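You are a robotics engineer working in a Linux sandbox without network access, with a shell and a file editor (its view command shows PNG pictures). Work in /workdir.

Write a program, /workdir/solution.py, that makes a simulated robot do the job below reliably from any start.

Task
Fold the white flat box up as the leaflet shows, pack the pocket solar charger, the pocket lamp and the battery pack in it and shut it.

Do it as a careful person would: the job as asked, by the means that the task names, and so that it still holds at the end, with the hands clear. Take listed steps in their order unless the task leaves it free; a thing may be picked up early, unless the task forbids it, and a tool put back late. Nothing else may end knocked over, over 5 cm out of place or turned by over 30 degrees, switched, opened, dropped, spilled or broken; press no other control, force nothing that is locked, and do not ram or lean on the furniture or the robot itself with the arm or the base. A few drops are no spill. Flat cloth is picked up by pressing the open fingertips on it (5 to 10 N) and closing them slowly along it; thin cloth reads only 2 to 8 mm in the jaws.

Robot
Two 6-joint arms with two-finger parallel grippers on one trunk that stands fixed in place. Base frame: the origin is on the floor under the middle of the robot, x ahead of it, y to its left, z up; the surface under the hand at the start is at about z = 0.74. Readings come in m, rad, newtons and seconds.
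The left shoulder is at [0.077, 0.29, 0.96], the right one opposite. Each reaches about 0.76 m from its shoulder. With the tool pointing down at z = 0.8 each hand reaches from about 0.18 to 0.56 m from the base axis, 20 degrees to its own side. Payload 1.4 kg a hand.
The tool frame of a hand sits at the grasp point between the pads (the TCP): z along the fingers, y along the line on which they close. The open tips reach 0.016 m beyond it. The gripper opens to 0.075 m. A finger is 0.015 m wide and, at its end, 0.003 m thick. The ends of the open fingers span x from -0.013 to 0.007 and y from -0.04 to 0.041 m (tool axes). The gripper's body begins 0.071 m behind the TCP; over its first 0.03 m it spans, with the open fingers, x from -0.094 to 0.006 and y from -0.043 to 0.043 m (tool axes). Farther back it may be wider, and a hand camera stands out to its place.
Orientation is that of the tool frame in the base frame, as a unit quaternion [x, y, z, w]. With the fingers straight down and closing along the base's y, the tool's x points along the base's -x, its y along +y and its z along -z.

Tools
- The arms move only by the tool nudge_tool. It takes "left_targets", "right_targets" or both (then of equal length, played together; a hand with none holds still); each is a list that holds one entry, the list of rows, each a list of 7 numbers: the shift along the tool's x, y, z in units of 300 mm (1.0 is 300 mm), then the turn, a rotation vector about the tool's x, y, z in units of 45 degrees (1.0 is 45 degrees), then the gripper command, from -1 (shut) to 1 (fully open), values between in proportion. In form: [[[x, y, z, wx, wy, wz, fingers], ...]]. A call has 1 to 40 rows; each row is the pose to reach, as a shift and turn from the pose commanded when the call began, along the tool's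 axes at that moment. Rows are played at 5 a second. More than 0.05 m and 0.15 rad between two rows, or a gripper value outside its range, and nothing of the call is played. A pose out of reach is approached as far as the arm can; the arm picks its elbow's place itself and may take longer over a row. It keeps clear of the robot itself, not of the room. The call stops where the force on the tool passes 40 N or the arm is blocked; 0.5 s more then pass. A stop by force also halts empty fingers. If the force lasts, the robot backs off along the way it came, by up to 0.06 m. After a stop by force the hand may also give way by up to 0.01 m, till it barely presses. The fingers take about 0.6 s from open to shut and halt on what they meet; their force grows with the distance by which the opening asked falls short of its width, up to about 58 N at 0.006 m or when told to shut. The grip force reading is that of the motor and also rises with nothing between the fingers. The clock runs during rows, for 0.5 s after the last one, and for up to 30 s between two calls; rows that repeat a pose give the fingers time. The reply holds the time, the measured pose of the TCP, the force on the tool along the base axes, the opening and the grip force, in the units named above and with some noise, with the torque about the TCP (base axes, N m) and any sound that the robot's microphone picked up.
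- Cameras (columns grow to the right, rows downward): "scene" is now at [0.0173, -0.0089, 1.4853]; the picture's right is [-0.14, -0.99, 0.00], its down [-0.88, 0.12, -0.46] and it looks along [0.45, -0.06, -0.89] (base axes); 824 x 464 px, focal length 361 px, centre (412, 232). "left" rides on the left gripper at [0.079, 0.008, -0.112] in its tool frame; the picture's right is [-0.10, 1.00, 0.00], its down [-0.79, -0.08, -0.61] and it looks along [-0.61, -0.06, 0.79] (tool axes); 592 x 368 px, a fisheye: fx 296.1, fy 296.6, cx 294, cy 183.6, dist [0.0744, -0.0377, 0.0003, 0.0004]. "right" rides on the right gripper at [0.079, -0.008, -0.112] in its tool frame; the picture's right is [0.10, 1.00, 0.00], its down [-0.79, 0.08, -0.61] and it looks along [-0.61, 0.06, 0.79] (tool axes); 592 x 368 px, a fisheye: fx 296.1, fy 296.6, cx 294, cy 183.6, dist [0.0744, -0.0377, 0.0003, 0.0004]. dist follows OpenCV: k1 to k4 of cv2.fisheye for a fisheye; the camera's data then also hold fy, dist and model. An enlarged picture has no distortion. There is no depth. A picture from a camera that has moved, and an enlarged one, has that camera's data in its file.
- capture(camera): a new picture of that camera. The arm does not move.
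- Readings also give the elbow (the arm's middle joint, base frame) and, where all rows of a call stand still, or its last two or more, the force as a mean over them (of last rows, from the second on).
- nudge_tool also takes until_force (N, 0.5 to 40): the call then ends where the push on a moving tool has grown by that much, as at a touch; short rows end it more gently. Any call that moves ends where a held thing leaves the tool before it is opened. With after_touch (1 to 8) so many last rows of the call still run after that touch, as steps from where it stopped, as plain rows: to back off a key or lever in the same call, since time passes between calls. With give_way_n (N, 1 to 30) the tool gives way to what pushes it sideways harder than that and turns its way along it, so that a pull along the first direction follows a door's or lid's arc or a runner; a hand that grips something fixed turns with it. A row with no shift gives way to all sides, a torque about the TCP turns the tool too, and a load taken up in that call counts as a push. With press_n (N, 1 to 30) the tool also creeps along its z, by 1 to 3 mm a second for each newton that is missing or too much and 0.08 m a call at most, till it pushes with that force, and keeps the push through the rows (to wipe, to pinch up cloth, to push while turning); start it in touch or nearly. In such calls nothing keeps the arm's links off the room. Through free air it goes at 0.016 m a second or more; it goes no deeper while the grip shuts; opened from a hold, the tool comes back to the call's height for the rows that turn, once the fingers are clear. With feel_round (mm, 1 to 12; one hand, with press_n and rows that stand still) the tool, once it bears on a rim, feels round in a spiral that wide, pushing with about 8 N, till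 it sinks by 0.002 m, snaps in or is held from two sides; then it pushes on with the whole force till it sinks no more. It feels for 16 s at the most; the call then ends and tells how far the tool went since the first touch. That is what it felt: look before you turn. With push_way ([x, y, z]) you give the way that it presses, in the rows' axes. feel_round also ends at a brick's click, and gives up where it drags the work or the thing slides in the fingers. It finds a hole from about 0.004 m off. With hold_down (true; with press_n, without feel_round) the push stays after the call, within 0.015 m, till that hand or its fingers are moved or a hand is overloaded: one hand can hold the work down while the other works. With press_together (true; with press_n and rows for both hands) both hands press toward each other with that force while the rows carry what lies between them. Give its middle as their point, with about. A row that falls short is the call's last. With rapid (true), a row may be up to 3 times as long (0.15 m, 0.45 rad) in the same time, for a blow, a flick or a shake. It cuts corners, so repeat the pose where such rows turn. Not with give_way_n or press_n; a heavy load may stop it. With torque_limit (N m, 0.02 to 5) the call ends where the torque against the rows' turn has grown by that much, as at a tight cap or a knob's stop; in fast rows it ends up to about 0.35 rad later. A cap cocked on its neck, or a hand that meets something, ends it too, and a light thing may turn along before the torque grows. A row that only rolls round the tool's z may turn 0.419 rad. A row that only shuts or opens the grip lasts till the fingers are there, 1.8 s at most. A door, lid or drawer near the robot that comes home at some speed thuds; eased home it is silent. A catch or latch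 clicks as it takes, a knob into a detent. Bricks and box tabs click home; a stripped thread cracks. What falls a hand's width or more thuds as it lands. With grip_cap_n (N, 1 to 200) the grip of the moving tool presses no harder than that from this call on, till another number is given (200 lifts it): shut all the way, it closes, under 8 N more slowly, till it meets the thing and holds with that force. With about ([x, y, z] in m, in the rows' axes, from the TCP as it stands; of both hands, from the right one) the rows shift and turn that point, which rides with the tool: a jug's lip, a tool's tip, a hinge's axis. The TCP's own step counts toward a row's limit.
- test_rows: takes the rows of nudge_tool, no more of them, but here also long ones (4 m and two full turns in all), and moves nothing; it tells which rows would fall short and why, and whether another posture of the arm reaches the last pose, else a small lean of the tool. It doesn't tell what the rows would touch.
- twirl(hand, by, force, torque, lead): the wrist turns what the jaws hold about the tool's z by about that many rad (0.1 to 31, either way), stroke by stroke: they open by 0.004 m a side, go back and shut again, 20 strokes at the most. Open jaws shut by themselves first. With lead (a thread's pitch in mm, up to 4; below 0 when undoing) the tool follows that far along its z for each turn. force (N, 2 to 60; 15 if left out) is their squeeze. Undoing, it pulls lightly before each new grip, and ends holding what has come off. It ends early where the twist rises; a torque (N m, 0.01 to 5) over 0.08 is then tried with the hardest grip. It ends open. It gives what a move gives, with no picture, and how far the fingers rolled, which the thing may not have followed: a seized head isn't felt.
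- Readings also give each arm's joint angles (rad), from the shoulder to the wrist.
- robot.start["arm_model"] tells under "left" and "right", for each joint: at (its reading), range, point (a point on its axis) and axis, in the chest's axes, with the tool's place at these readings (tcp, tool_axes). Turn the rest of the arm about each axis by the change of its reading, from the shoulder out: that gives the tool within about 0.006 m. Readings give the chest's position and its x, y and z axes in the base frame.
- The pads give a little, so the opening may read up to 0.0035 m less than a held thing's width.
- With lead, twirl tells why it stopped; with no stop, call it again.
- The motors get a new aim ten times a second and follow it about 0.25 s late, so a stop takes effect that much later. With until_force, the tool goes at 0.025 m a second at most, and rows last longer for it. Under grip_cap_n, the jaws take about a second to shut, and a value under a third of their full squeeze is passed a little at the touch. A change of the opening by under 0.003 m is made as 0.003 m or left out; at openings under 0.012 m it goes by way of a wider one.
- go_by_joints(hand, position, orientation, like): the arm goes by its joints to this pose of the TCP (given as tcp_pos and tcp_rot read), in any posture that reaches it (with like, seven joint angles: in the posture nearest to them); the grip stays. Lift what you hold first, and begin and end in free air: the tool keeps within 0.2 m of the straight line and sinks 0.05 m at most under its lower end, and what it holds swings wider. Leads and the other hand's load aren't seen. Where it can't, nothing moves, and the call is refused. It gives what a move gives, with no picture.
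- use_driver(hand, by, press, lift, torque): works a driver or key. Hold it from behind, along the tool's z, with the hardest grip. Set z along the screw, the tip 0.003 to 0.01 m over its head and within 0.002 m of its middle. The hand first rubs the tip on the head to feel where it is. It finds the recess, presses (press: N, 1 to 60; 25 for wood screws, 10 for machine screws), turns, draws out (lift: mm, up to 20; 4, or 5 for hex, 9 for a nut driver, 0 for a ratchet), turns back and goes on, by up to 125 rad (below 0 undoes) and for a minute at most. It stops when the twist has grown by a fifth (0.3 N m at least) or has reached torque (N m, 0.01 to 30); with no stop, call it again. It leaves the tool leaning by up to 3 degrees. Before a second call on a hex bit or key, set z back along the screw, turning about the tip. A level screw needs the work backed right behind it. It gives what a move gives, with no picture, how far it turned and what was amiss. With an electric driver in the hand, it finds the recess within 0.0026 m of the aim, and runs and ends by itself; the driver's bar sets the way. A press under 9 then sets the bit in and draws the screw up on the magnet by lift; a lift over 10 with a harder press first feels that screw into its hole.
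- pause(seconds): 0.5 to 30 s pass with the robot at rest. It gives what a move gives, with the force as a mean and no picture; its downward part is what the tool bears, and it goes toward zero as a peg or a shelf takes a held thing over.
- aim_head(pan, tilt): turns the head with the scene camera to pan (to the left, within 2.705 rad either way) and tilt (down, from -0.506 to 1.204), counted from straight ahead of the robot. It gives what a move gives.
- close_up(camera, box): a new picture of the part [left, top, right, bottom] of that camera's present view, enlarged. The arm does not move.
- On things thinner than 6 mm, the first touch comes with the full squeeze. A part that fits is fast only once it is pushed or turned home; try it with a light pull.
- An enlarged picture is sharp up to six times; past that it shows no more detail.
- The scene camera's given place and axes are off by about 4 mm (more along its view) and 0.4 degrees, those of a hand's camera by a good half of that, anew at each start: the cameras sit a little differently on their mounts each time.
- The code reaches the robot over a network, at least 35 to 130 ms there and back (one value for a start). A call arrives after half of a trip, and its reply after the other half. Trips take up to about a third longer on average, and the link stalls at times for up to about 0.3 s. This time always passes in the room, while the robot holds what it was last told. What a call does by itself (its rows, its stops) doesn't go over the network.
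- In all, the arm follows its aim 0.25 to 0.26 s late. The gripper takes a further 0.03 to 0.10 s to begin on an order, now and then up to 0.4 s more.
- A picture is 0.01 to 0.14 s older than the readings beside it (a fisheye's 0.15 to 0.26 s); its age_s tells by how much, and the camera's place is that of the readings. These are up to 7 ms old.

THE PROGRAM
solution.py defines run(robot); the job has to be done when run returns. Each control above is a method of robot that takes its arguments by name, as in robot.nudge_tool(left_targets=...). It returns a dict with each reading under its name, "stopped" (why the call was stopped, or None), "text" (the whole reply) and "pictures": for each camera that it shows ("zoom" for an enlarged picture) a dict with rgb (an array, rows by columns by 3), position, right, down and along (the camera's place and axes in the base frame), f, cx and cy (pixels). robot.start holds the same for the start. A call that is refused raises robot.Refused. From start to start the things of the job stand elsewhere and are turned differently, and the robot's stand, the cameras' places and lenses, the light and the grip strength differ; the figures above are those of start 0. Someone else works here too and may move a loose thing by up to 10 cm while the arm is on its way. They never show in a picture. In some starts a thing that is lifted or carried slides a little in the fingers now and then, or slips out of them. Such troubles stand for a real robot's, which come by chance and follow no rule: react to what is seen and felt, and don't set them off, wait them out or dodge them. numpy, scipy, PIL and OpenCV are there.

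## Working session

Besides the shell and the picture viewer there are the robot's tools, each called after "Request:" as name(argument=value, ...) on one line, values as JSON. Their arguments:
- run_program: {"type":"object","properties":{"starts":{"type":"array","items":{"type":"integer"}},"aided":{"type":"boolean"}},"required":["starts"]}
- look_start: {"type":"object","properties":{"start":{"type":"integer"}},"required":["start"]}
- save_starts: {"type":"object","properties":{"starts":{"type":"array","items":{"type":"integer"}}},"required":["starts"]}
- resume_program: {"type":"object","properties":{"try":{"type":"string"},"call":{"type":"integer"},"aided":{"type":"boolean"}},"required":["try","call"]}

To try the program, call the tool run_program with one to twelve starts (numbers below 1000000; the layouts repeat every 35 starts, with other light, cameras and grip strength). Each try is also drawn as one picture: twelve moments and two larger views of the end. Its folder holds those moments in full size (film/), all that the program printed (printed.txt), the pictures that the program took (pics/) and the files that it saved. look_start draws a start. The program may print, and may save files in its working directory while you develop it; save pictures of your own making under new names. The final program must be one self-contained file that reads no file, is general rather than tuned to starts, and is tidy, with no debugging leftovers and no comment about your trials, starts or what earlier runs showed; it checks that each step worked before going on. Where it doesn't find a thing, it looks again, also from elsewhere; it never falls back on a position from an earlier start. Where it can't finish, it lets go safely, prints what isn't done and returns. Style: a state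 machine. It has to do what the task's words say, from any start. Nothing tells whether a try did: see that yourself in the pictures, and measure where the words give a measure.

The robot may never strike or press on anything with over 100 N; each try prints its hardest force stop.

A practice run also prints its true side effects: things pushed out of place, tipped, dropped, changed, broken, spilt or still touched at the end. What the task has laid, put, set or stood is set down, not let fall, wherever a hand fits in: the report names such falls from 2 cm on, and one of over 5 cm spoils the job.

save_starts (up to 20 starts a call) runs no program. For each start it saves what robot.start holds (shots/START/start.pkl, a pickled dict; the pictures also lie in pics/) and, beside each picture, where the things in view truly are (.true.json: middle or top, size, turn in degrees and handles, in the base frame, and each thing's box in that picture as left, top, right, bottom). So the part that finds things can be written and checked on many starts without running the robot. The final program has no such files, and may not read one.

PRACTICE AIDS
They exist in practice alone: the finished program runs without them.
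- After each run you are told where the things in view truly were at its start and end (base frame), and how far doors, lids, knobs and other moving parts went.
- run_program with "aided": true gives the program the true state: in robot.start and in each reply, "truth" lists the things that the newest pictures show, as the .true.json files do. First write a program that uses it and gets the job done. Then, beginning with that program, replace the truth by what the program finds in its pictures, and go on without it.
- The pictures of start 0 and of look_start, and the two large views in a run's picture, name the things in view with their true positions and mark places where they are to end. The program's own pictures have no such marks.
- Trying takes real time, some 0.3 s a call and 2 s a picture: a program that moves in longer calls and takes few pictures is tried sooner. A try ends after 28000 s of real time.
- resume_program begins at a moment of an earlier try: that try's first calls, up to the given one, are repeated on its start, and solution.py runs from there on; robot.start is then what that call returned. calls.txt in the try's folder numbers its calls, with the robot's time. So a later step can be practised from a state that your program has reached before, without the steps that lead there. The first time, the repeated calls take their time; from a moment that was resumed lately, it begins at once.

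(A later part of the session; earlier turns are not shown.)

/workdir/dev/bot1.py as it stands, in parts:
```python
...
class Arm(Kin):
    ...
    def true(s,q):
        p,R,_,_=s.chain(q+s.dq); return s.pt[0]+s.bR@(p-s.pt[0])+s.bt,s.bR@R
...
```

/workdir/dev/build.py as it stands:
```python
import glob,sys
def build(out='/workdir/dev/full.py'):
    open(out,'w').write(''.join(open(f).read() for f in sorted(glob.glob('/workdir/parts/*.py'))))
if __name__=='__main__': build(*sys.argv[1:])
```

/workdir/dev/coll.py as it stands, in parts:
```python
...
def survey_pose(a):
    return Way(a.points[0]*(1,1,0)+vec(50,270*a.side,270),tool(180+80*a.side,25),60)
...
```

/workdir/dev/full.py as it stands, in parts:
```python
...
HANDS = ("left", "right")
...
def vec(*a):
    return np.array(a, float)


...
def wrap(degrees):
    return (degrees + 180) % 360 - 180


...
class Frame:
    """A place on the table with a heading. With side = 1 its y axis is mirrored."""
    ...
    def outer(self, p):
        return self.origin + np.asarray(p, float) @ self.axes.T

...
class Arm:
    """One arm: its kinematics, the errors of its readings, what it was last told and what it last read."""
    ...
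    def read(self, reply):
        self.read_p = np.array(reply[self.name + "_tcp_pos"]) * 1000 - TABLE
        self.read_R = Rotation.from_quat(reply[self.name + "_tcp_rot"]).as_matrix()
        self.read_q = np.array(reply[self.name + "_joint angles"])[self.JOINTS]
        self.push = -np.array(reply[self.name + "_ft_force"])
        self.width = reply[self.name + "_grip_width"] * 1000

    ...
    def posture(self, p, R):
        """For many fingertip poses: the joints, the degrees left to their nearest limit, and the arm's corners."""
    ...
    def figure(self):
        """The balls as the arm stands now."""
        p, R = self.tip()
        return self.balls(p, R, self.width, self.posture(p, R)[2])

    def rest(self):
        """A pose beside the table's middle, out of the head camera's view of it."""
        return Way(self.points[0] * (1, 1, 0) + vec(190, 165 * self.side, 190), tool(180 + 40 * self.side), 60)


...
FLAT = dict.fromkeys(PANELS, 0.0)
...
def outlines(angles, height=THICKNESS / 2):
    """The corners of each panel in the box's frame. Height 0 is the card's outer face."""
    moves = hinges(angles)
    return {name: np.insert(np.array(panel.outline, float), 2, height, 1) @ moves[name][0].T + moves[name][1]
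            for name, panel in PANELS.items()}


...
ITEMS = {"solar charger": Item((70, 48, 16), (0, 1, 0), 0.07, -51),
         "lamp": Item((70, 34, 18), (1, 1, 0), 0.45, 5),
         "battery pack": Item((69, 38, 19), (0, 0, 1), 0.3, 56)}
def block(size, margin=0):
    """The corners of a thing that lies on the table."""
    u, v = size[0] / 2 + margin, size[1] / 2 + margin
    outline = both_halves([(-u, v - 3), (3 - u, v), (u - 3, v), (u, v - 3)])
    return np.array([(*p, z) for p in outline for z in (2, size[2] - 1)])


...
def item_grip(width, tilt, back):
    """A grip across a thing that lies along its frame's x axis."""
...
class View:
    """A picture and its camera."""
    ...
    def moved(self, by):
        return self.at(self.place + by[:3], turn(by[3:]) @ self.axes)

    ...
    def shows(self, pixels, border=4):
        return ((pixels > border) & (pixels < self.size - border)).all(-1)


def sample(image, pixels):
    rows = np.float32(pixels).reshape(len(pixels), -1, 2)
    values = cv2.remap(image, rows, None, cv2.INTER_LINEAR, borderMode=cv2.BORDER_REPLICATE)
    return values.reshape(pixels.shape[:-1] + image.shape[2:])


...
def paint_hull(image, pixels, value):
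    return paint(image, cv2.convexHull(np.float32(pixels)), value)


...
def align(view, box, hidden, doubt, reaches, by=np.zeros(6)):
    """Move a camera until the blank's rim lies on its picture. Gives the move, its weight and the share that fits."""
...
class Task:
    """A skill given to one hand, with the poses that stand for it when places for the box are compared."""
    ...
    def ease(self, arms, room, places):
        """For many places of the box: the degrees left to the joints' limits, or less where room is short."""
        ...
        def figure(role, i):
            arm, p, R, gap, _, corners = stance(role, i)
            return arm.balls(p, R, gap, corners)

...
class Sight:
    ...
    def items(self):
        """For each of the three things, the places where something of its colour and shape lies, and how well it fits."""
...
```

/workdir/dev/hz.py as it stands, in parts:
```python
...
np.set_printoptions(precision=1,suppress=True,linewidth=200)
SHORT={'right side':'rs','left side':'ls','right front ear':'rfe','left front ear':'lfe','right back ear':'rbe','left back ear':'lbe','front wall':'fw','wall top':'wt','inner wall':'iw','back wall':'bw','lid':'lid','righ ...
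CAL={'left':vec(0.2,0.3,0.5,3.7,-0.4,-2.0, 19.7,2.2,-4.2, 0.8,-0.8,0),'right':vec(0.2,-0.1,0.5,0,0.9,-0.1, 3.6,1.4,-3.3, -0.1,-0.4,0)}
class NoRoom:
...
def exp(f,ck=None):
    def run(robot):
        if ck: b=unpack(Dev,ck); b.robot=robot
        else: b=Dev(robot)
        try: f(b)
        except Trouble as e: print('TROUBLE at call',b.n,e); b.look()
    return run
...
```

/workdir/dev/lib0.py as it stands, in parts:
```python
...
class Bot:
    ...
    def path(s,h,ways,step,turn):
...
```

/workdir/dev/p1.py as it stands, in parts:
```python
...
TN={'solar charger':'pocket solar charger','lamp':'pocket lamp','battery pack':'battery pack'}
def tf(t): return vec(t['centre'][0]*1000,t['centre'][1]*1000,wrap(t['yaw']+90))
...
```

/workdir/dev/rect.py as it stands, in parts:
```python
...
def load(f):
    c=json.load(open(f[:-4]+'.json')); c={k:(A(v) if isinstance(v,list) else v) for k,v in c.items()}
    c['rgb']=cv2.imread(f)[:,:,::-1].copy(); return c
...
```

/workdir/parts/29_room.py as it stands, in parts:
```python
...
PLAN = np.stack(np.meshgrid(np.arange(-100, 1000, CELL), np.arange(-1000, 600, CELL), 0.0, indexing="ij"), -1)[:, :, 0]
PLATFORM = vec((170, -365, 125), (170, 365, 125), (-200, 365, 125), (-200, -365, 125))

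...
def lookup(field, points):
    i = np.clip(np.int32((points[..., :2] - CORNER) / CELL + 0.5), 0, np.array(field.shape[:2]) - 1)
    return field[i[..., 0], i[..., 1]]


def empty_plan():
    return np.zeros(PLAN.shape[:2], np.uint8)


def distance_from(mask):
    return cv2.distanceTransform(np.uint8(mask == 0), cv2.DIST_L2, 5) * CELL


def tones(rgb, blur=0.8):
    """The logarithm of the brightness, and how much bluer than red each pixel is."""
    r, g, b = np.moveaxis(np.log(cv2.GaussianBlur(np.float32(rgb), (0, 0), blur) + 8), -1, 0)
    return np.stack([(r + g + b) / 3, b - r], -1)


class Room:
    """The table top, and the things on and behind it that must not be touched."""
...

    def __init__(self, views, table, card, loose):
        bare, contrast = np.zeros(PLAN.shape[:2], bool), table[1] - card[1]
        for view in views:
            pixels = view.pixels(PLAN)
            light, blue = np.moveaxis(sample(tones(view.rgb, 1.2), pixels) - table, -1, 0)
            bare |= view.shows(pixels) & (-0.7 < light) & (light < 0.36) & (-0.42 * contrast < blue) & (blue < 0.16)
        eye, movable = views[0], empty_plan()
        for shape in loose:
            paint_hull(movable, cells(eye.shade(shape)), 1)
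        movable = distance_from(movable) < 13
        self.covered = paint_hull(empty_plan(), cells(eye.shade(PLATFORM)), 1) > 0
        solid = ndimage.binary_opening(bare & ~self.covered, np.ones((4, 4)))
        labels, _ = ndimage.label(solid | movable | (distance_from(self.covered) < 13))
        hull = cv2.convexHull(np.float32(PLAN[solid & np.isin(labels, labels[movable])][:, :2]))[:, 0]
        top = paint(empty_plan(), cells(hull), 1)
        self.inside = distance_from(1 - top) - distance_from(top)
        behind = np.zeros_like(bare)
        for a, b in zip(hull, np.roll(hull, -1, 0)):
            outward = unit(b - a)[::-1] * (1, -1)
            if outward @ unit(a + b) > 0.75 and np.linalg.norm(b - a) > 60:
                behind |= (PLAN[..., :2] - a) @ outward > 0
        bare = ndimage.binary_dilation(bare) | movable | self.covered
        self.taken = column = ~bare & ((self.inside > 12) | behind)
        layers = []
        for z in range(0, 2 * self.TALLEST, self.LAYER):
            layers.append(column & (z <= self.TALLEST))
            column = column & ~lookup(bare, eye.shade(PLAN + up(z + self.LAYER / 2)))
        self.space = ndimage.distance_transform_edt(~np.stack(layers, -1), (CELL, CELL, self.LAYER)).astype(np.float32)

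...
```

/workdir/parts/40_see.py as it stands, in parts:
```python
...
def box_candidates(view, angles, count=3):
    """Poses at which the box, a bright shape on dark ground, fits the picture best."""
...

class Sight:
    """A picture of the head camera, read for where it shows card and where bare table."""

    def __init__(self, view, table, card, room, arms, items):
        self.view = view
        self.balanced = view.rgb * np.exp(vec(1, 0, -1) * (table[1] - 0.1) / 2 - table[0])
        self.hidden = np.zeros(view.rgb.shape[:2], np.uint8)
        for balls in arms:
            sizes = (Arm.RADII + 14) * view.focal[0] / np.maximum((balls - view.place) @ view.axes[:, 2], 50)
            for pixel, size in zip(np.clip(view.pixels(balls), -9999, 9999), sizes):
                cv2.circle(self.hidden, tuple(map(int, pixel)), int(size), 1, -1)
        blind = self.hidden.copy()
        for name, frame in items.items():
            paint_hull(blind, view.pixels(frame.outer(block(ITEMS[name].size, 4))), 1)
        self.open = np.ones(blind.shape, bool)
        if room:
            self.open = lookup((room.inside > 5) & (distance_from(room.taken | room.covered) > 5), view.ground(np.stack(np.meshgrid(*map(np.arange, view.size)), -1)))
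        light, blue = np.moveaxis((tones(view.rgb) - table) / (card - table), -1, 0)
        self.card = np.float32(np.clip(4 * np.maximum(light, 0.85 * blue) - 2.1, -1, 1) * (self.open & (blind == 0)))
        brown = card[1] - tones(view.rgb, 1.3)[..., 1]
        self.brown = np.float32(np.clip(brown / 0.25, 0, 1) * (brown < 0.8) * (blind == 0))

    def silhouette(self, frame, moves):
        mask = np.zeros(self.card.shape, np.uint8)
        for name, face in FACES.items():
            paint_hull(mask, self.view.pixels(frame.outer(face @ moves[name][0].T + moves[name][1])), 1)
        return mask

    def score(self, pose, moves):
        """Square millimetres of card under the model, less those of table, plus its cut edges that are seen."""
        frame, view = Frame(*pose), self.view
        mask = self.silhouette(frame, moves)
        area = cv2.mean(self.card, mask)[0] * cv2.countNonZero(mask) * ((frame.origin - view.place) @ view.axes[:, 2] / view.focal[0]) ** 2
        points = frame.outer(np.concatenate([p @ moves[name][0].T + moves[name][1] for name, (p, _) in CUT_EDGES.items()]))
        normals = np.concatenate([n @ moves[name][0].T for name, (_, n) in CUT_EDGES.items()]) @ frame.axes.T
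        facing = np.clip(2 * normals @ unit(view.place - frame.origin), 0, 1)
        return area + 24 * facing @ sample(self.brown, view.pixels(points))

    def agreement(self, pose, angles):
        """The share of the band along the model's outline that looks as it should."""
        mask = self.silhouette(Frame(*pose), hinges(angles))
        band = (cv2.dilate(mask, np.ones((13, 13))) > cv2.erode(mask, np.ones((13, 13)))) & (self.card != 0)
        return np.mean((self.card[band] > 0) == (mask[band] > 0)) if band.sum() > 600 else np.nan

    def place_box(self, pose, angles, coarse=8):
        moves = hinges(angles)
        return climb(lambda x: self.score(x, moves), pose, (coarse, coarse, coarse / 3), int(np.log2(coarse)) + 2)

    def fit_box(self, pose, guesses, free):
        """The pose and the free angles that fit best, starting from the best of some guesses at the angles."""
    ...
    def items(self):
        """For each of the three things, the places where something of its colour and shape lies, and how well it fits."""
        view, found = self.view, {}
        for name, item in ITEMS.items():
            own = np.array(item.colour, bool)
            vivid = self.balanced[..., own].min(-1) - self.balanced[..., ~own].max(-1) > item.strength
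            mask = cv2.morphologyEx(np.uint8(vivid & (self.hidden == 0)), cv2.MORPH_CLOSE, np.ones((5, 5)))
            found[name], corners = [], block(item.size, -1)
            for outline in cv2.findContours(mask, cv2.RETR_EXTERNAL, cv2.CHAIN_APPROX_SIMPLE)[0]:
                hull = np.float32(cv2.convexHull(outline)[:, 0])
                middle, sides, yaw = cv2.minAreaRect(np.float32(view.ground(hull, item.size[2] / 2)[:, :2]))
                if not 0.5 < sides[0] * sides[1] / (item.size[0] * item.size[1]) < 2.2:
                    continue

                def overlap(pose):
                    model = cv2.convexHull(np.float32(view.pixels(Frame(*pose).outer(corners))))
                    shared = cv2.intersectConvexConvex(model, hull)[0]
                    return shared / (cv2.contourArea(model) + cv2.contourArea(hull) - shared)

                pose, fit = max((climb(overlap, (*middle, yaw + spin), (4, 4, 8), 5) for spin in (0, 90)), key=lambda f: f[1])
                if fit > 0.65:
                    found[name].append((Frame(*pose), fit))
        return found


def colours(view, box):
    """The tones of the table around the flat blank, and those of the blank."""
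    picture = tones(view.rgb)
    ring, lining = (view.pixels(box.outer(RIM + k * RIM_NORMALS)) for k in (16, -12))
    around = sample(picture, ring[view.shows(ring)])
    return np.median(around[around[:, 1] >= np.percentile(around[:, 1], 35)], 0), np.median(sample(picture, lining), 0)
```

```bash
cd /workdir; cat dev/maps.py dev/hb.py dev/m2.py; python3 dev/build.py; cd dev; python3 p1.py
```

```text
from hz import *
import time,json
st=pickle.load(open('/workdir/shots/28/start.pkl','rb')); ARMS={h:Arm(h,st) for h in HANDS}
NR=NoRoom
XS,YS,TS=np.arange(240,581,20),np.arange(-360,221,20),np.arange(-180,180,10)
G=np.stack(np.meshgrid(XS,YS,TS,indexing='ij'),-1).reshape(-1,3).astype(float)
def fmap(tasks):
    E=np.array([t.ease(ARMS,NR(),G) for t in tasks.values()]); return E.reshape(len(tasks),len(XS),len(YS),len(TS))
def report(name,tasks,thr=5):
    t0=time.time(); E=fmap(tasks); B=E.max(0); print('==',name,'%.1fs'%(time.time()-t0),'cells',(B>thr).sum())
    for k,e in zip(tasks,E):
        if (e>thr).sum():
            i=np.unravel_index(e.argmax(),e.shape); ok=e>thr
            print('  ',k,ok.sum(),'only',(ok&((E>thr).sum(0)==1)).sum(),'best %.0f'%e.max(),(int(XS[i[0]]),int(YS[i[1]]),int(TS[i[2]])),'x',XS[ok.any((1,2))][[0,-1]],'y',YS[ok.any((0,2))][[0,-1]],'yaw',TS[ok.any((0,1))][[0,-1]])
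    return B
def sheet(Bs,out,thr=5):
    rows=[]
    for name,B in Bs.items():
        r=[]
        for k in range(0,36,2):
            e=B[::-1,::-1,k]; im=np.zeros(e.shape+(3,),np.uint8)+40; im[e>0]=(0,0,150); im[e>thr]=(0,160,220); im[e>10]=(0,200,0)
            im=cv2.resize(im,None,fx=3,fy=3,interpolation=0); im[:,int((YS[-1]-0)/20*3)+1]=120; im[int((XS[-1]-400)/20*3)+1]=120
            im=cv2.copyMakeBorder(im,12,1,1,1,0); cv2.putText(im,'%s %d'%(name if k==0 else '',TS[k]),(1,10),0,0.35,(255,255,255)); r.append(im)
        rows.append(np.hstack(r))
    cv2.imwrite(out,np.vstack(rows))
if __name__=='__main__':
    B={}
    B['side']=report('side',{(h,hd,t):Task(fold_side(hd,t),h) for h in HANDS for hd in (0,180) for t in (0,12,25,40)})
    sheet(B,'/workdir/pics/a.png')
def why(t,place,room=None,n=4):
    room=room or NR(); P=vec(*place)[None]; S=spins(P)[0]; L=[]; fig={}
    for role in (0,1):
        a=ARMS[t.hands[role]]
        for i,w in enumerate(t.poses[role]):
            p=S@w.p+P[0]*(1,1,0); R=S@w.R; q,m,co=a.posture(p,R); fig[role,i]=a.balls(p,R,w.gap,co)
            L.append((round(float(m)),'joint',t.hands[role],w.p.round(),np.degrees(q).round())); L.append((round(float(room.clearance(fig[role,i],np.linalg.norm(w.force)))/2),'room',t.hands[role],w.p.round(),w.force))
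    for a,b in t.pairs: L.append((round(float(apart(fig[0,a],fig[1,b]))/2-3),'arms',t.poses[0][a].p.round(),t.poses[1][b].p.round()))
    L.sort(key=lambda x:x[0])
    for x in L[:n]: print('   ',*x)
"""hand against static panels"""
from hz import *
def cloud(gap,s0=24):
    P=[]
    for s in np.arange(s0,88,4):
        for x in np.linspace(-13-0.93*s,7,int((20+s)/5)):
            for y in (gap/2,gap/2+3+0.13*s): P+=[(x,y,-s),(x,-y,-s)]
    for x in np.linspace(-94,6,21):
        for y in np.linspace(-43,43,18):
            P.append((x,y,-87))
            if x in(-94,6) or abs(y)==43: P+=[(x,y,-s) for s in (97,107,117)]
    P+=[(x,y,-136+z) for x in np.arange(10,100,5) for y in (-12,12) for z in (-12,12)]
    return np.array(P,float)
def surface(angles,names,ds=3):
    mv=hinges(angles); out={}
    for n in names:
        o=np.array(PANELS[n].outline,np.float32); lo,hi=o.min(0),o.max(0)
        g=[(u,v,1.5) for u in np.arange(lo[0],hi[0]+1,ds) for v in np.arange(lo[1],hi[1]+1,ds) if cv2.pointPolygonTest(o,(float(u),float(v)),False)>=0]
        out[n]=np.array(g)@mv[n][0].T+mv[n][1]
    return out
from scipy.spatial import cKDTree
def check(beats,angles,names,thr=6):
    S={n:cKDTree(p) for n,p in surface(angles,names).items()}; res={}
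    for role in (0,1):
        last=Way()
        for bi,b in enumerate(beats):
            for w in b.ways[role]:
                new=follow(last,w)
                for k in ((1,) if last.p is None else (.33,.66,1)):
                    p=new.p if last.p is None else last.p+k*(new.p-last.p); R=new.R if last.p is None else last.R@turn(k*turn_of(last.R.T@new.R))
                    c=cloud(float(new.gap))@R.T+p
                    for n,t in S.items():
                        d=t.query(c,distance_upper_bound=30)[0].min()
                        if d<thr and d<res.get((role,n),(99,))[0]: res[role,n]=(round(d,1),bi)
                    if c[:,2].min()<res.get((role,'table'),(5,))[0]: res[role,'table']=(round(c[:,2].min(),1),bi)
                last=new
    return {('work','hold')[r]+':'+n:v for (r,n),v in res.items()}
SD=['right side','left side']; BE=['right back ear','left back ear']; FE=['right front ear','left front ear']; FW=['front wall','wall top','inner wall']
A1=dict(FLAT,**dict.fromkeys(SD,82)); A2=dict(A1,**dict.fromkeys(BE+FE,88)); A3=dict(FLAT,**dict.fromkeys(SD+BE+FE+FW,90))
from maps import *
import sys
B={}
def rp(name,tasks,thr=5,top=9):
    t0=time.time(); E=fmap(tasks); Bm=E.max(0); K=list(tasks); print('==',name,'%.1fs'%(time.time()-t0),'variants',len(K),'cells',(Bm>thr).sum())
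    cover=np.zeros(Bm.shape,bool)
    for _ in range(top):
        g=[((e>thr)&~cover).sum() for e in E]; j=int(np.argmax(g))
        if g[j]<5: break
        e=E[j]; ok=e>thr; cover|=ok; i=np.unravel_index(e.argmax(),e.shape)
        print('  ',K[j],ok.sum(),'+',g[j],'best %.0f'%e.max(),(int(XS[i[0]]),int(YS[i[1]]),int(TS[i[2]])),'x',XS[ok.any((1,2))][[0,-1]],'y',YS[ok.any((0,2))][[0,-1]],'yaw',TS[ok.any((0,1))][[0,-1]])
    B[name]=Bm
if __name__=='__main__':
  rp('ears',{(h,hd,t,sw):Task(fold_ears(grip_on_side(1,wall_grip(0,-97,tool(hd,t),CARD)),(-1,1),sw),h) for h in HANDS for hd in (0,180) for t in (5,28) for sw in (-25,0,25)})
  rp('front',{(h,gh,gt,hd,t,ph,pt):Task(roll_front(wall_grip(20,-97,tool(gh,gt),CARD),hd,t,tool(ph,pt)),h) for h in HANDS for gh in (0,180) for gt in (5,28) for hd in (90,-90) for t in (-10,10,28) for ph,pt in ((-90,10),(90,10),(hd,t+10))})
  rp('wing',{(h,gv,gh,gt,hd,t):Task(fold_edge(wall_grip(-53,gv,tool(gh,gt),DOUBLE_WALL),Frame(165,-92,0),102,hd,t),h) for h in HANDS for gv in (-60,) for gh in (90,-90) for gt in (-10,5,28) for hd in (0,180) for t in (5,20,35)})
  rp('flap',{(h,gv,gh,gt,hd,t):Task(fold_edge(wall_grip(-53,gv,tool(gh,gt),DOUBLE_WALL),Frame(204.6,0,90),140,hd,t),h) for h in HANDS for gv in (-60,60) for gh in (90,-90) for gt in (-10,5,28) for hd in (0,180) for t in (5,20,35)})
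  rp('shut',{(h,t,pr,pl):Task(shut_lid(80,t,pr,pl),h) for h in HANDS for t in (0,15,30) for pr in (-13,0,15) for pl in (10,22,35)})
  sheet(B,'/workdir/pics/a.png')
111_start74
cands [np.float64(0.86), np.float64(0.76), np.float64(0.6)] [-2.5  5.5 -0.3] 1.2s
  by [-4.1 12.  -3.1] [-0.5 -0.4 -0.4] 0.92
   solar charger [(array([344.,  39.,  97.]), 0.92)] [345.  33. -82.]
   lamp [(array([499.,  -6.,  18.]), 0.94)] [500.  -9.  18.]
   battery pack [(array([690., -30.,  56.]), 0.87)] [ 690.  -32. -120.]
  room 0.4s [478.   6.] [540.  -7.]
111_start83
cands [np.float64(0.98), np.float64(0.85), np.float64(0.89)] [-6.   6.5  0.7] 0.8s
  by [-0.4  0.6 -2.8] [-0.2 -0.1  0.2] 0.96
   solar charger [(array([267., 145., 116.]), 0.95)] [274. 141. -64.]
   lamp [(array([373., 203., 169.]), 0.96)] [380. 198. 168.]
   battery pack [(array([511., 239.,  37.]), 0.93), (array([ 454., -629.,  112.]), 0.75)] [519. 233.  35.]
  room 0.3s [472.  11.] [538.  -2.]
111_start92
cands [np.float64(0.74), np.float64(0.83), np.float64(0.75)] [ 5.5 -4.  -0.5] 0.8s
  by [ 9.3 -7.9 -7.1] [ 0.2  0.1 -0.2] 0.65
   solar charger [(array([298., -18., 143.]), 0.91)] [291. -14. -36.]
   lamp [(array([ 375., -122.,   57.]), 0.96)] [ 368. -118. -122.]
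   battery pack [(array([ 450., -234.,   64.]), 0.94)] [ 444. -228. -114.]
  room 0.5s [451.   1.] [510. -11.]
```

```bash
cd /workdir; python3 - <<'E'
import sys; sys.path.insert(0,'dev')
from hz import *
import glob
ims=[]
for f in sorted(glob.glob('/workdir/runs/111*/coll.pkl')):
    D=pickle.load(open(f,'rb')); ims.append(np.hstack([D['survey']['pictures']['scene']['rgb'],D['rest']['pictures']['scene']['rgb']]))
cv2.imwrite('pics/b.png',np.vstack(ims)[:,:,::-1])
E
```

```text
(no output)
```

View /workdir/pics/a.png

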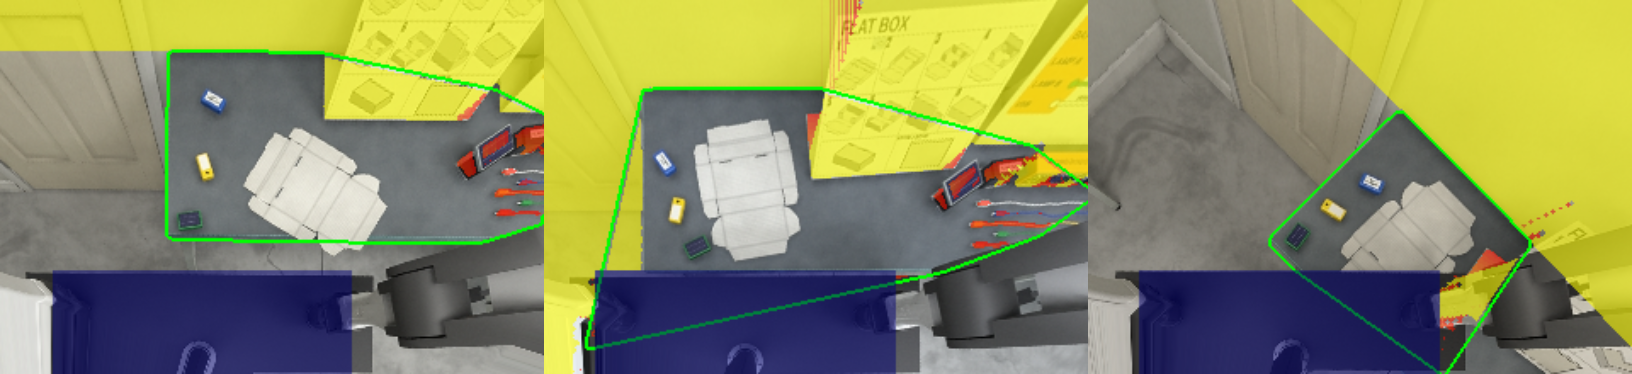

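View /workdir/pics/b.png

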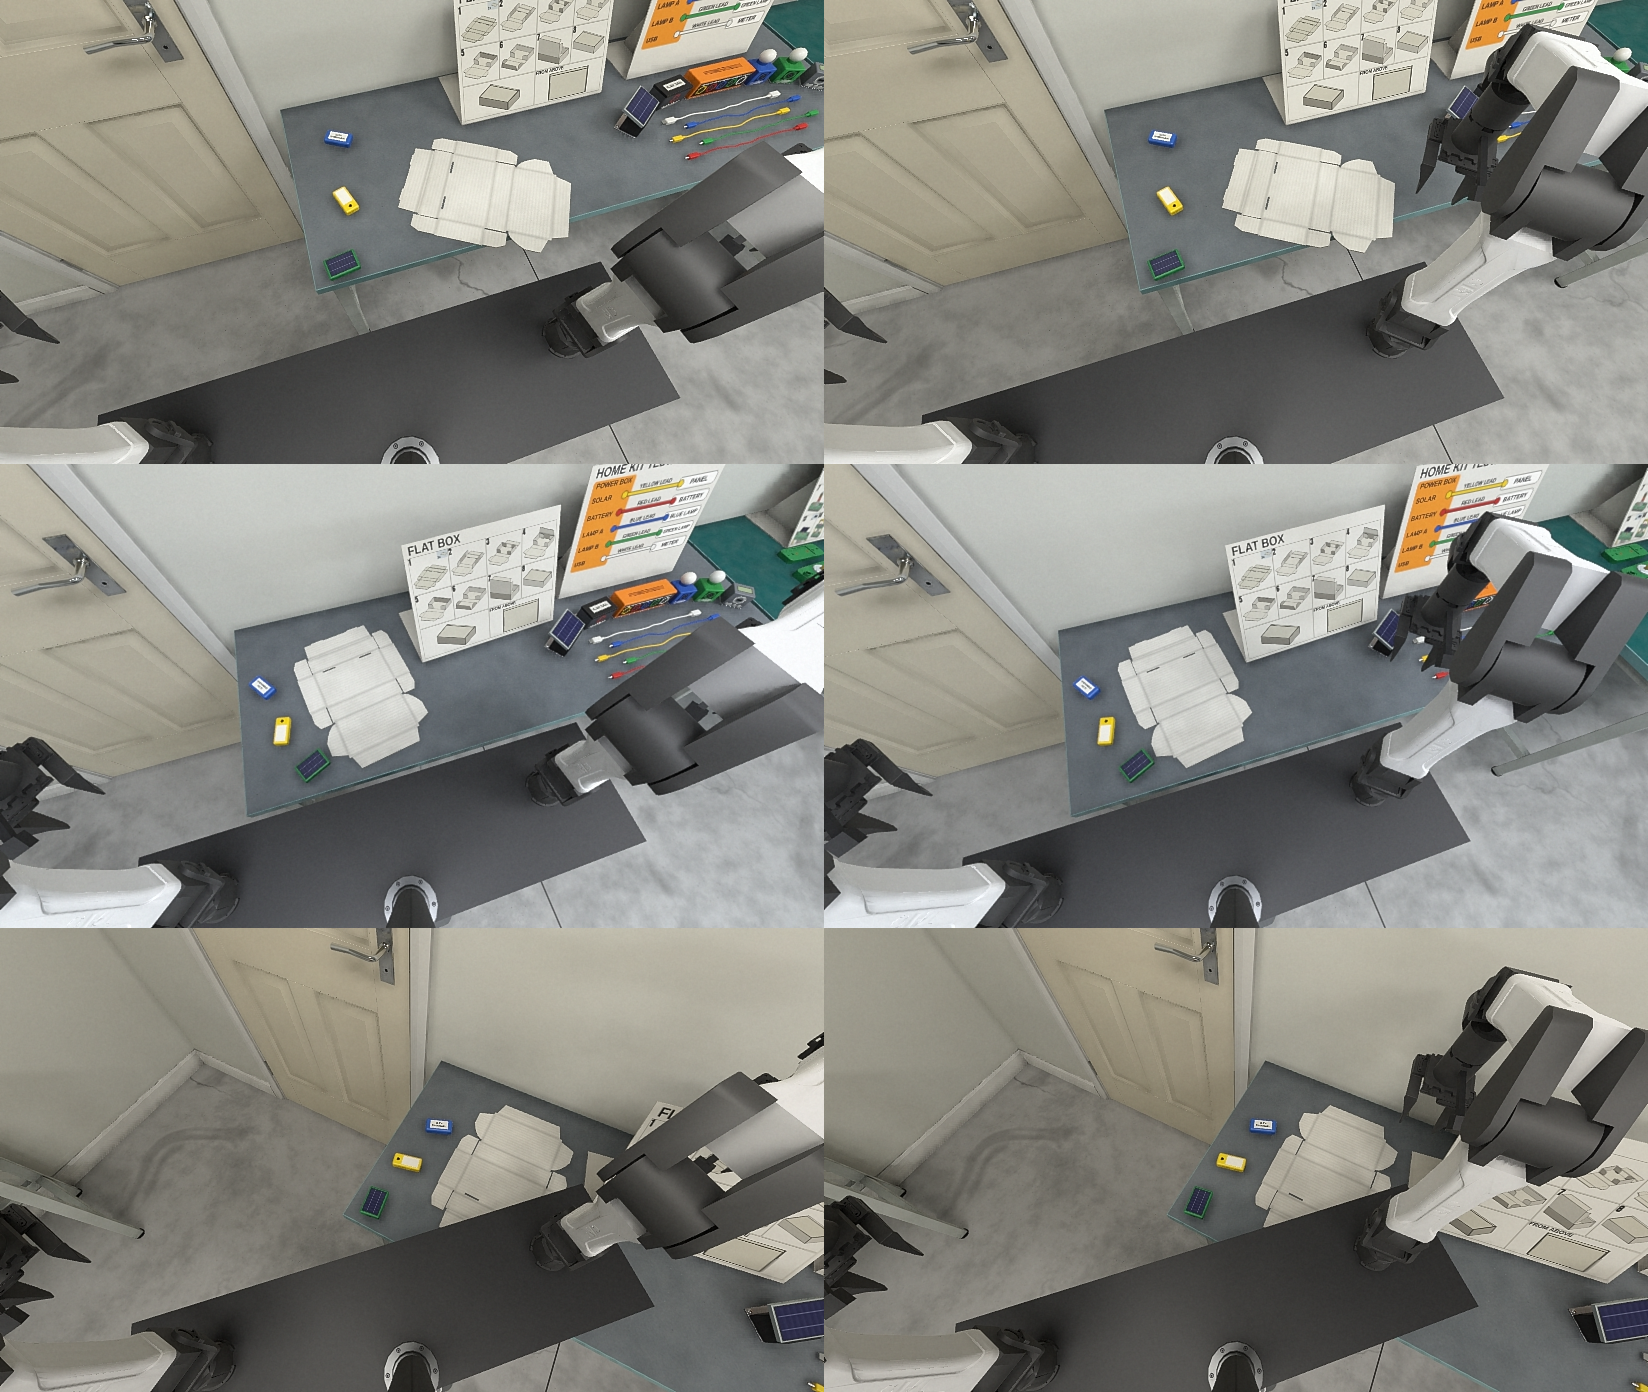

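```bash
cd /workdir; ls runs | tail -25 | tr '\n' ' '; for r in 092 095 101 102 104 105 108 109 110; do d=$(ls -d runs/${r}_*); echo; echo $d $(ls $d/pics | grep png | grep -v -e left -e right | tail -4 | tr '\n' ' '); grep -a '^end' $d/printed.txt | tail -1; done; cat runs/110_start63/pics/424_zoom.json | head -c 900; ls runs/110_start63; ls runs/110_start63/pics | tail -5
```

```text
089_start63 090_start63 091_start63 092_start63 093_start63 094_start63 095_start63 096_start63 097_start63 098_start63 099_start63 100_start63 101_start63 102_start63 103_start63 104_start63 105_start63 106_start63 107_start63 108_start63 109_start63 110_start63 111_start74 111_start83 111_start92 
runs/092_start63 042_zoom.png 076_zoom.png 117_zoom.png

runs/095_start63 129_zoom.png 160_zoom.png 170_zoom.png 199_zoom.png
end t0  rfe 87 rs 81 lfe 88 ls 82 rbe 88 lbe 88 

runs/101_start63 211_zoom.png 239_zoom.png 248_zoom.png
end t0  fw 51 wt 50 iw 62 rfe 88 rs 81 lfe 88 ls 82 rbe 88 lbe 87 

runs/102_start63 212_zoom.png 243_zoom.png 253_zoom.png
end t0  fw 89 wt 88 iw 91 rfe 90 rs 89 lfe 90 ls 89 rbe 88 lbe 87 

runs/104_start63 295_zoom.png 315_zoom.png 325_zoom.png 345_zoom.png
end t0  fw 89 wt 81 iw 98 rfe 90 rs 89 lfe 90 ls 89 rbe 88 lbe 87 rw 55 lw 55 fl 78 box (-2 -4 1) 0 0

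runs/105_start63 346_zoom.png 383_zoom.png 413_zoom.png
end t0  fw 89 wt 81 iw 98 rfe 90 rs 89 lfe 90 bw 75 ls 89 rbe 88 lbe 88 lid 20 rw 55 lw 55 fl 72 box (-41 -10 1) -27 0

runs/108_start63 386_zoom.png 421_zoom.png
end t0  fw 89 wt 81 iw 98 rfe 90 rs 89 lfe 90 bw 73 ls 90 rbe 88 lbe 88 lid 31 rw 44 lw 50 fl 76 box (-8 22 1) -13 0

runs/109_start63 386_zoom.png 421_zoom.png
end t0  fw 89 wt 81 iw 98 rfe 90 rs 89 lfe 90 bw 83 ls 90 rbe 89 lbe 89 lid 66 rw 86 lw 87 fl 63 box (-11 7 1) -10 0

runs/110_start63 386_zoom.png 424_zoom.png
end t0  fw 89 wt 81 iw 98 rfe 90 rs 89 lfe 90 bw 90 ls 90 rbe 90 lbe 90 lid 90 rw 87 lw 87 fl 90 box (-0 -4 1) -3 0
{"position": [0.0052, -0.0235, 1.479], "right": [-0.4169, -0.909, 0.0], "down": [-0.8472, 0.3886, -0.3624], "along": [0.3294, -0.1511, -0.932], "f": 1093.7, "cx": 618.9, "cy": 340.3, "age_s": 0.037}calls.txt
ck
film
film.png
pics
printed.txt
solution.py
386_zoom.json
386_zoom.png
424_zoom.json
424_zoom.png
```

```bash
cd /workdir; python3 - <<'E'
import sys,json,pickle; sys.path.insert(0,'dev')
from hz import *
from p1 import tf,TN
st=pickle.load(open('/workdir/shots/28/start.pkl','rb')); A={h:Arm(h,st) for h in HANDS}
W={'solar charger':48,'lamp':34,'battery pack':38}
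for s in range(35):
    T={}
    import glob
    for f in glob.glob('shots/%d/pics/*.true.json'%s):
        for t in json.load(open(f))['things']: T[t['name']]=t
    out=[]
    for n in TN:
        if TN[n] not in T: out.append('  -  '); continue
        p=tf(T[TN[n]]); best={}
        for h in HANDS:
            for tilt in (0,10,20,30,40,50):
                e=max(Task(item_grip(W[n],tilt,b).take,h).ease(A,NoRoom(),p[None])[0] for b in (0,1))
                if e>4: best[h[0]]=tilt; break
        out.append('%s %s'%(p.round().astype(int),''.join('%s%d '%x for x in best.items()) or 'NONE'))
    print(s,tf(T['white flat box']).round().astype(int),' | '.join(out))
print(T.keys())
E
```

```text
0 [ 402 -120   -2] [283  58  -5] r0  | [390  94  -1] l0 r20  | [571  57  58] r40 
1 [478 -26  -6] [323 115   0] l0 r10  | [530 168 -32] l10  | [634 125 -68] l50 
2 [ 415 -119   70] [ 282   91 -179] NONE | [451 192 163] l0  | [ 582  136 -142] l30 r50 
3 [ 417 -206   12] [338  82   8] l0 r0  | [360  -7 -62] l0 r0  | [615  63 -67] l40 
4 [ 452 -299 -121] [345  33 -82] l0 r0  | [500  -9  18] l20 r20  | [ 690  -32 -120] NONE
5 [460 -94   4] [330 190 134] l0  | [472 130  46] l0 r30  | [594 134 121] l30 
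6 [ 385  -59 -100] [288 149 -57] l0 r10  | [398 201 169] l0  | [577 139 -52] l20 
7 [478 -49 -83] [361 150 -70] l0 r30  | [463 147 -41] l0  | [576 119  97] l30 
8 [376 -32 -67] [495 145 159] l0  | [345 189 104] l0 r30  | [622 161  19] l30 
9 [ 536 -249 -132] [377 -73 165] l10 r0  | [ 569   28 -149] l50 r30  | [ 676   20 -165] NONE
10 [ 401 -139 -148] [273  37 -42] l0 r0  | [422 103 165] l0 r30  | [606  47 -43] l30 
11 [ 450 -140  -17] [302  71  90] l0 r0  | [407  87  25] l0 r20  | [617  23  69] r50 
12 [457  -5 -99] [ 279  152 -136] l0 r10  | [417 199 -70] l0  | [616 133 153] l30 
13 [ 486   -4 -171] [274 141 -64] l0 r10  | [380 198 168] l0  | [519 233  35] l0 
14 [ 433  -74 -101] [ 441  149 -162] l0 r30  | [321 172 176] l0  | [638 182  52] NONE
15 [ 345 -110    8] [302 130  78] l0 r10  | [395 128 -72] l0 r30  | [541  74 -27] l20 
16 [ 440  -86 -119] [249  91   7] NONE | [355 171 -80] l0 r30  | [469 128 -17] l0 
17 [ 476 -129   10] [ 294  102 -179] l0 r0  | [392 116  -5] l0 r20  | [489 117 -69] l0 
18 [ 495 -134   -8] [ 273  127 -126] l0 r10  | [341  42 175] l0 r0  | [542  73 149] l20 
19 [ 328 -109   10] [268 148  84] l0 r10  | [346 199   0] l0  | [451 167 -20] l0 
20 [ 363 -137   12] [254 185 -15] NONE | [325  86 -24] l0 r0  | [480 140 155] l0 
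21 [ 497 -145  -20] [247  71  73] l0 r0  | [ 399   63 -166] l0 r10  | [492  86 144] l10 
22 [ 235 -312  -45] [291 -14 -36] l0 r0  | [ 368 -118 -122] l0 r0  | [ 444 -228 -114] r0 
23 [397 -78  -8] [320 171 175] l0  | [661  19 122] l50  | [431 154  50] l0 r30 
24 [ 406 -220   29] [ 330   25 -122] l0 r0  | [441  27 113] l0 r0  | [ 584   58 -118] r40 
25 [461 -25  13] [323 177  18] l0  | [460 186 112] l0  | [573 176 172] l20 
26 [380 -92  19] [353 136  17] l0 r20  | [ 343  226 -167] l0  | [487 159  28] l0 r40 
27 [454 -91  -5] [341 110  88] l0 r10  | [433 169 -43] l0  | [623 158 -26] l30 
28 [378 -88   0] [356 105 146] l0 r0  | [453 107 -36] l0  | [548 113  64] r40 
29 [ 327 -193   30] [265 100  87] l0 r0  | [365  84 102] l0 r10  | [449  46 -54] l0 
30 [478  -7  -9] [261 216  57] l0  | [370 226 112] l0 r50  | [621 169 118] l40 
31 [ 516  -81 -108] [372 100  15] l0 r10  | [474 181 177] l0  | [528 109 143] l10 
32 [ 397 -235  -99] [321   9 119] l0 r0  | [ 411  -20 -117] l0 r0  | [548  43  55] r30 
33 [ 532 -215  172] [495  49 132] l10  | [618  10  99] NONE | [724  93 -83] NONE
34 [374 -75  30] [ 293  124 -148] l0  | [492 178  78] l0 r50  | [ 589  162 -165] l20 
dict_keys(['white flat box', 'pocket solar charger', 'white flat box inside', 'pocket lamp', 'battery pack', 'white flat box front wall', 'white flat box wall top', 'white flat box inner wall', 'white flat box left front ear', 'white flat box right front ear', 'white flat box left side', 'white flat box left back ear', 'white flat box right side', 'white flat box back wall', 'white flat box left lid wing', 'white flat box right back ear'])
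```

```bash
cd /workdir; python3 - <<'E'
import re
s=open('parts/29_room.py').read()
s=s.replace("PLATFORM = vec((170, -365, 125), (170, 365, 125), (-200, 365, 125), (-200, -365, 125))","PLATFORM = vec((170, -410, 125), (170, 410, 125), (-200, 410, 125), (-200, -410, 125))")
s=s.replace('''    def __init__(self, views, table, card, loose):
        bare, contrast = np.zeros(PLAN.shape[:2], bool), table[1] - card[1]
        for view in views:
            pixels = view.pixels(PLAN)
            light, blue = np.moveaxis(sample(tones(view.rgb, 1.2), pixels) - table, -1, 0)
            bare |= view.shows(pixels) & (-0.7 < light) & (light < 0.36) & (-0.42 * contrast < blue) & (blue < 0.16)
        eye, movable = views[0], empty_plan()
''','''    def __init__(self, sights, loose):
        bare = np.any([sight.bare_table() for sight in sights], 0)
        eye, movable = sights[0].view, empty_plan()
''')
s=s.replace("labels, _ = ndimage.label(solid | movable | (distance_from(self.covered) < 13))","labels, _ = ndimage.label(solid | movable)")
open('parts/29_room.py','w').write(s)
s=open('parts/40_see.py').read()
a=s.index('class Sight:'); b=s.index('    def silhouette')
s=s[:a]+'''class Sight:
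    """A picture of the head camera, read for where it shows card and where bare table."""

    def __init__(self, view, colours, arms, room=None, items=()):
        self.view, (self.table, self.white) = view, colours
        self.hidden = np.zeros(view.rgb.shape[:2], np.uint8)
        for balls in arms:
            sizes = (Arm.RADII + 14) * view.focal[0] / np.maximum((balls - view.place) @ view.axes[:, 2], 50)
            for pixel, size in zip(np.clip(view.pixels(balls), -9999, 9999), sizes):
                cv2.circle(self.hidden, tuple(map(int, pixel)), int(size), 1, -1)
        paint_hull(self.hidden, view.pixels(np.maximum(PLATFORM, (60, -np.inf, 0))), 1)
        blind = self.hidden.copy()
        for name, frame in dict(items).items():
            paint_hull(blind, view.pixels(frame.outer(block(ITEMS[name].size, 4))), 1)
        clear = blind == 0
        if room:
            ground = view.ground(np.stack(np.meshgrid(*map(np.arange, view.size)), -1))
            clear &= lookup((room.inside > 5) & (distance_from(room.taken) > 5), ground)
        light, blue = np.moveaxis((tones(view.rgb) - self.table) / (self.white - self.table), -1, 0)
        self.card = np.float32(np.clip(4 * np.maximum(light, 0.85 * blue) - 2.1, -1, 1) * clear)
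        brown = self.white[1] - tones(view.rgb, 1.3)[..., 1]
        self.brown = np.float32(np.clip(brown / 0.25, 0, 1) * (brown < 0.8) * (blind == 0))

    def bare_table(self):
        """The cells of the plan that have the table's colour."""
        pixels, contrast = self.view.pixels(PLAN), self.table[1] - self.white[1]
        light, blue = np.moveaxis(sample(tones(self.view.rgb, 1.2), pixels) - self.table, -1, 0)
        seen = self.view.shows(pixels) & (sample(self.hidden, pixels) == 0)
        return seen & (-0.7 < light) & (light < 0.36) & (-0.42 * contrast < blue) & (blue < 0.16)

'''+s[b:]
s=s.replace('''        view, found = self.view, {}
''','''        view, found = self.view, {}
        balanced = view.rgb * np.exp(vec(1, 0, -1) * (self.table[1] - 0.1) / 2 - self.table[0])
''').replace("self.balanced[..., own].min(-1) - self.balanced[..., ~own].max(-1)","balanced[..., own].min(-1) - balanced[..., ~own].max(-1)")
open('parts/40_see.py','w').write(s)
E
python3 dev/build.py
cat > dev/p1.py <<'E'
from hz import *
from coll import survey_pose
import time,glob
def fig(a,w): return a.balls(w.p,w.R,60,a.posture(w.p,w.R)[2])
TN={'solar charger':'pocket solar charger','lamp':'pocket lamp','battery pack':'battery pack'}
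def tf(t): return vec(t['centre'][0]*1000,t['centre'][1]*1000,wrap(t['yaw']+90))
def survey(D):
    L,R=[Arm(h,D['start']) for h in HANDS]; AS=[fig(L,L.rest()),fig(R,survey_pose(R))]; AR=[fig(L,L.rest()),fig(R,R.rest())]
    v=View(D['survey']['pictures']['scene']); t0=time.time(); C=box_candidates(v,FLAT); best=[]
    for c in C:
        S=Sight(v,colours(v,Frame(*c)),AS); pose,_=S.place_box(c,FLAT); best.append((S.agreement(pose,FLAT),pose))
    ag,pose=max(best,key=lambda x:x[0]); T=tf(D['truth']['white flat box']); print('cands',[round(b[0],2) for b in best],pose-T,'%.1fs'%(time.time()-t0))
    z=View(D['blank']['pictures']['zoom']); by,w,sh=align(z,Frame(*pose),Sight(z,colours(v,Frame(*pose)),AS).hidden,(6,0.01),(12,8,4,2.5,2)); print('  by',by[:3],np.degrees(by[3:]),'%.2f'%sh)
    v=v.moved(by); col=colours(v,Frame(*pose)); S=Sight(v,col,AS); F=S.items(); items={}
    for n,Q in F.items():
        print('  ',n,[(f.pose.round(),round(q,2)) for f,q in Q],tf(D['truth'][TN[n]]) if TN[n] in D['truth'] else ''); items[n]=min(Q,key=lambda x:np.linalg.norm(x[0].origin[:2]-pose[:2])/1000-x[1])[0]
    t0=time.time(); loose=[Frame(*pose).outer(o) for o in outlines(FLAT).values()]+[f.outer(block(ITEMS[n].size)) for n,f in items.items()]
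    Rm=Room([S,Sight(View(D['start']['pictures']['scene']),col,[L.figure(),R.figure()]),Sight(View(D['rest']['pictures']['scene']).moved(by),col,AR)],loose); print('  room %.1fs'%(time.time()-t0))
    return v,Rm,pose,items,by,col
def draw(v,R):
    im=sample(v.rgb,v.pixels(PLAN)).copy(); h=(R.space==0).sum(-1)*20
    im[R.taken]=im[R.taken]*0.4+np.stack([150+0*h,h*0.5,0*h],-1)[R.taken]; im[abs(R.inside)<6]=(0,255,0); im[R.covered]=im[R.covered]//2+np.uint8((0,0,60))
    return cv2.resize(im[::-1,::-1],None,fx=1.2,fy=1.2)
if __name__=='__main__':
    ims=[]
    for f in sorted(glob.glob('/workdir/runs/*/coll.pkl')):
        D=pickle.load(open(f,'rb')); print(f[14:-9]); v,R,*_=survey(D); ims.append(draw(v,R))
    while len(ims)%3: ims.append(ims[0]*0)
    cv2.imwrite('/workdir/pics/b.png',np.vstack([np.hstack(ims[i:i+3]) for i in range(0,len(ims),3)])[:,:,::-1])
E
cat > dev/p3.py <<'E'
from hz import *
import json,glob,time
def load(run,n,kind='zoom'):
    d=glob.glob('/workdir/runs/%s_*/pics/'%run)[0]+'%03d_%s'%(n,kind); p=json.load(open(d+'.json')); p['rgb']=cv2.imread(d+'.png')[:,:,::-1].copy(); return p
LONG={v:k.replace(' lid wing',' wing').replace('lid flap','flap') for k,v in SHORT.items()}
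def ang(txt):
    w=txt.split(); return {**FLAT,**{LONG[k]:float(v) for k,v in zip(w[::2],w[1::2])}}
def short(a,keys): return ' '.join('%s %.0f'%({v:k for k,v in LONG.items()}[k],a[k]) for k in keys)
def overlay(view,pose,angles):
    im=view.rgb.copy()
    for o in outlines(angles).values(): cv2.polylines(im,[np.int32(view.pixels(Frame(*pose).outer(o))*16)],True,(255,0,0),1,cv2.LINE_AA,4)
    return im
if __name__=='__main__':
    st=pickle.load(open('/workdir/shots/28/start.pkl','rb')); A=[Arm(h,st) for h in HANDS]; AR=[a.balls(a.rest().p,a.rest().R,60,a.posture(a.rest().p,a.rest().R)[2]) for a in A]
    z=View(load('092',42)); c=box_candidates(z,FLAT)[0]; col=colours(z,Frame(*c)); print(c,col)
    B='rfe 90 rs 89 lfe 90 ls 89 rbe 88 lbe 88 fw 89 wt 85 iw 94 '; ims=[]
    cases=[('092',117,'rs 82 ls 82','rs ls'),('095',199,'rs 81 ls 82 rfe 88 lfe 88 rbe 88 lbe 88','rs ls rfe lfe rbe lbe'),('101',248,'fw 51 wt 50 iw 62 rfe 88 rs 81 lfe 88 ls 82 rbe 88 lbe 87','fw wt iw'),
      ('102',253,B,'fw'),('104',345,B+'rw 55 lw 55 fl 78','rw lw fl'),('105',383,B+'rw 55 lw 55 fl 78','rw lw fl'),('108',421,B+'bw 73 lid 31 rw 44 lw 50 fl 76','bw lid rw lw fl'),('109',421,B+'bw 83 lid 66 rw 86 lw 87 fl 63','bw lid fl'),('110',424,B+'bw 90 lid 90 rw 87 lw 87 fl 90','bw lid fl')]
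    for run,n,txt,free in cases:
        v=View(load(run,n)); a=ang(txt); free=[LONG[k] for k in free.split()]; S=Sight(v,col,AR); t0=time.time()
        c=max(box_candidates(v,a),key=lambda c:S.place_box(c,a)[1]); t1=time.time()
        pose,b=S.fit_box(c,[a],free); print(run,pose,short(b,free),'| true',short(a,free),'agree %.2f'%S.agreement(pose,b),'%.1f %.1fs'%(t1-t0,time.time()-t1))
        ims.append(cv2.resize(overlay(v,pose,b),(620,350),interpolation=cv2.INTER_AREA))
    cv2.imwrite('/workdir/pics/a.png',np.vstack([np.hstack(ims[i:i+3]) for i in range(0,len(ims),3)])[:,:,::-1])
E
cd dev; python3 p1.py | grep -e cands -e by; python3 p3.py
```

```text
cands [np.float64(0.86), np.float64(0.76), np.float64(0.63)] [-2.5  5.5 -0.3] 0.9s
  by [-4.1 12.  -3.1] [-0.5 -0.4 -0.4] 0.92
cands [np.float64(0.98), np.float64(0.85), np.float64(0.89)] [-6.   6.5  0.7] 0.7s
  by [-0.4  0.6 -2.8] [-0.2 -0.1  0.2] 0.96
cands [np.float64(0.72), np.float64(0.95), np.float64(0.85)] [ 5.5 -4.  -0.7] 0.8s
  by [ 9.9 -7.  -7.5] [ 0.2  0.  -0.4] 0.93
[np.float64(400.0), np.float64(-75.0), 0] (array([4.6, 0.1], dtype=float32), array([ 5.2, -0.1], dtype=float32))
092 [445.5 -68.   -7.5] rs 79 ls 81 | true rs 82 ls 82 agree 0.92 0.9 0.5s
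095 [ 424.  -120.    37.3] rs 81 ls 82 rfe 88 lfe 88 rbe 87 lbe 87 | true rs 81 ls 82 rfe 88 lfe 88 rbe 88 lbe 88 agree 0.93 0.8 0.4s
101 [ 433.5 -163.5   85.7] fw 51 wt 46 iw 62 | true fw 51 wt 50 iw 62 agree 0.94 0.9 0.2s
102 [ 432.5 -164.    85.3] fw 88 | true fw 89 agree 0.95 0.7 0.2s
104 [399.  -20.  -75.3] rw 53 lw 52 fl 78 | true rw 55 lw 55 fl 78 agree 0.93 0.8 0.4s
105 [398.5 -19.5 -75.2] rw 53 lw 52 fl 77 | true rw 55 lw 55 fl 78 agree 0.94 0.9 0.4s
108 [417.  -54.  -98.3] bw 141 lid 30 rw 68 lw 58 fl 44 | true bw 73 lid 31 rw 44 lw 50 fl 76 agree 0.64 0.7 0.6s
109 [401.   -7.  -84.9] bw 83 lid 64 fl 58 | true bw 83 lid 66 fl 63 agree 0.96 0.7 0.3s
110 [394.  -19.  102.5] bw 90 lid 104 fl 119 | true bw 90 lid 90 fl 90 agree 0.97 0.7 0.4s
```

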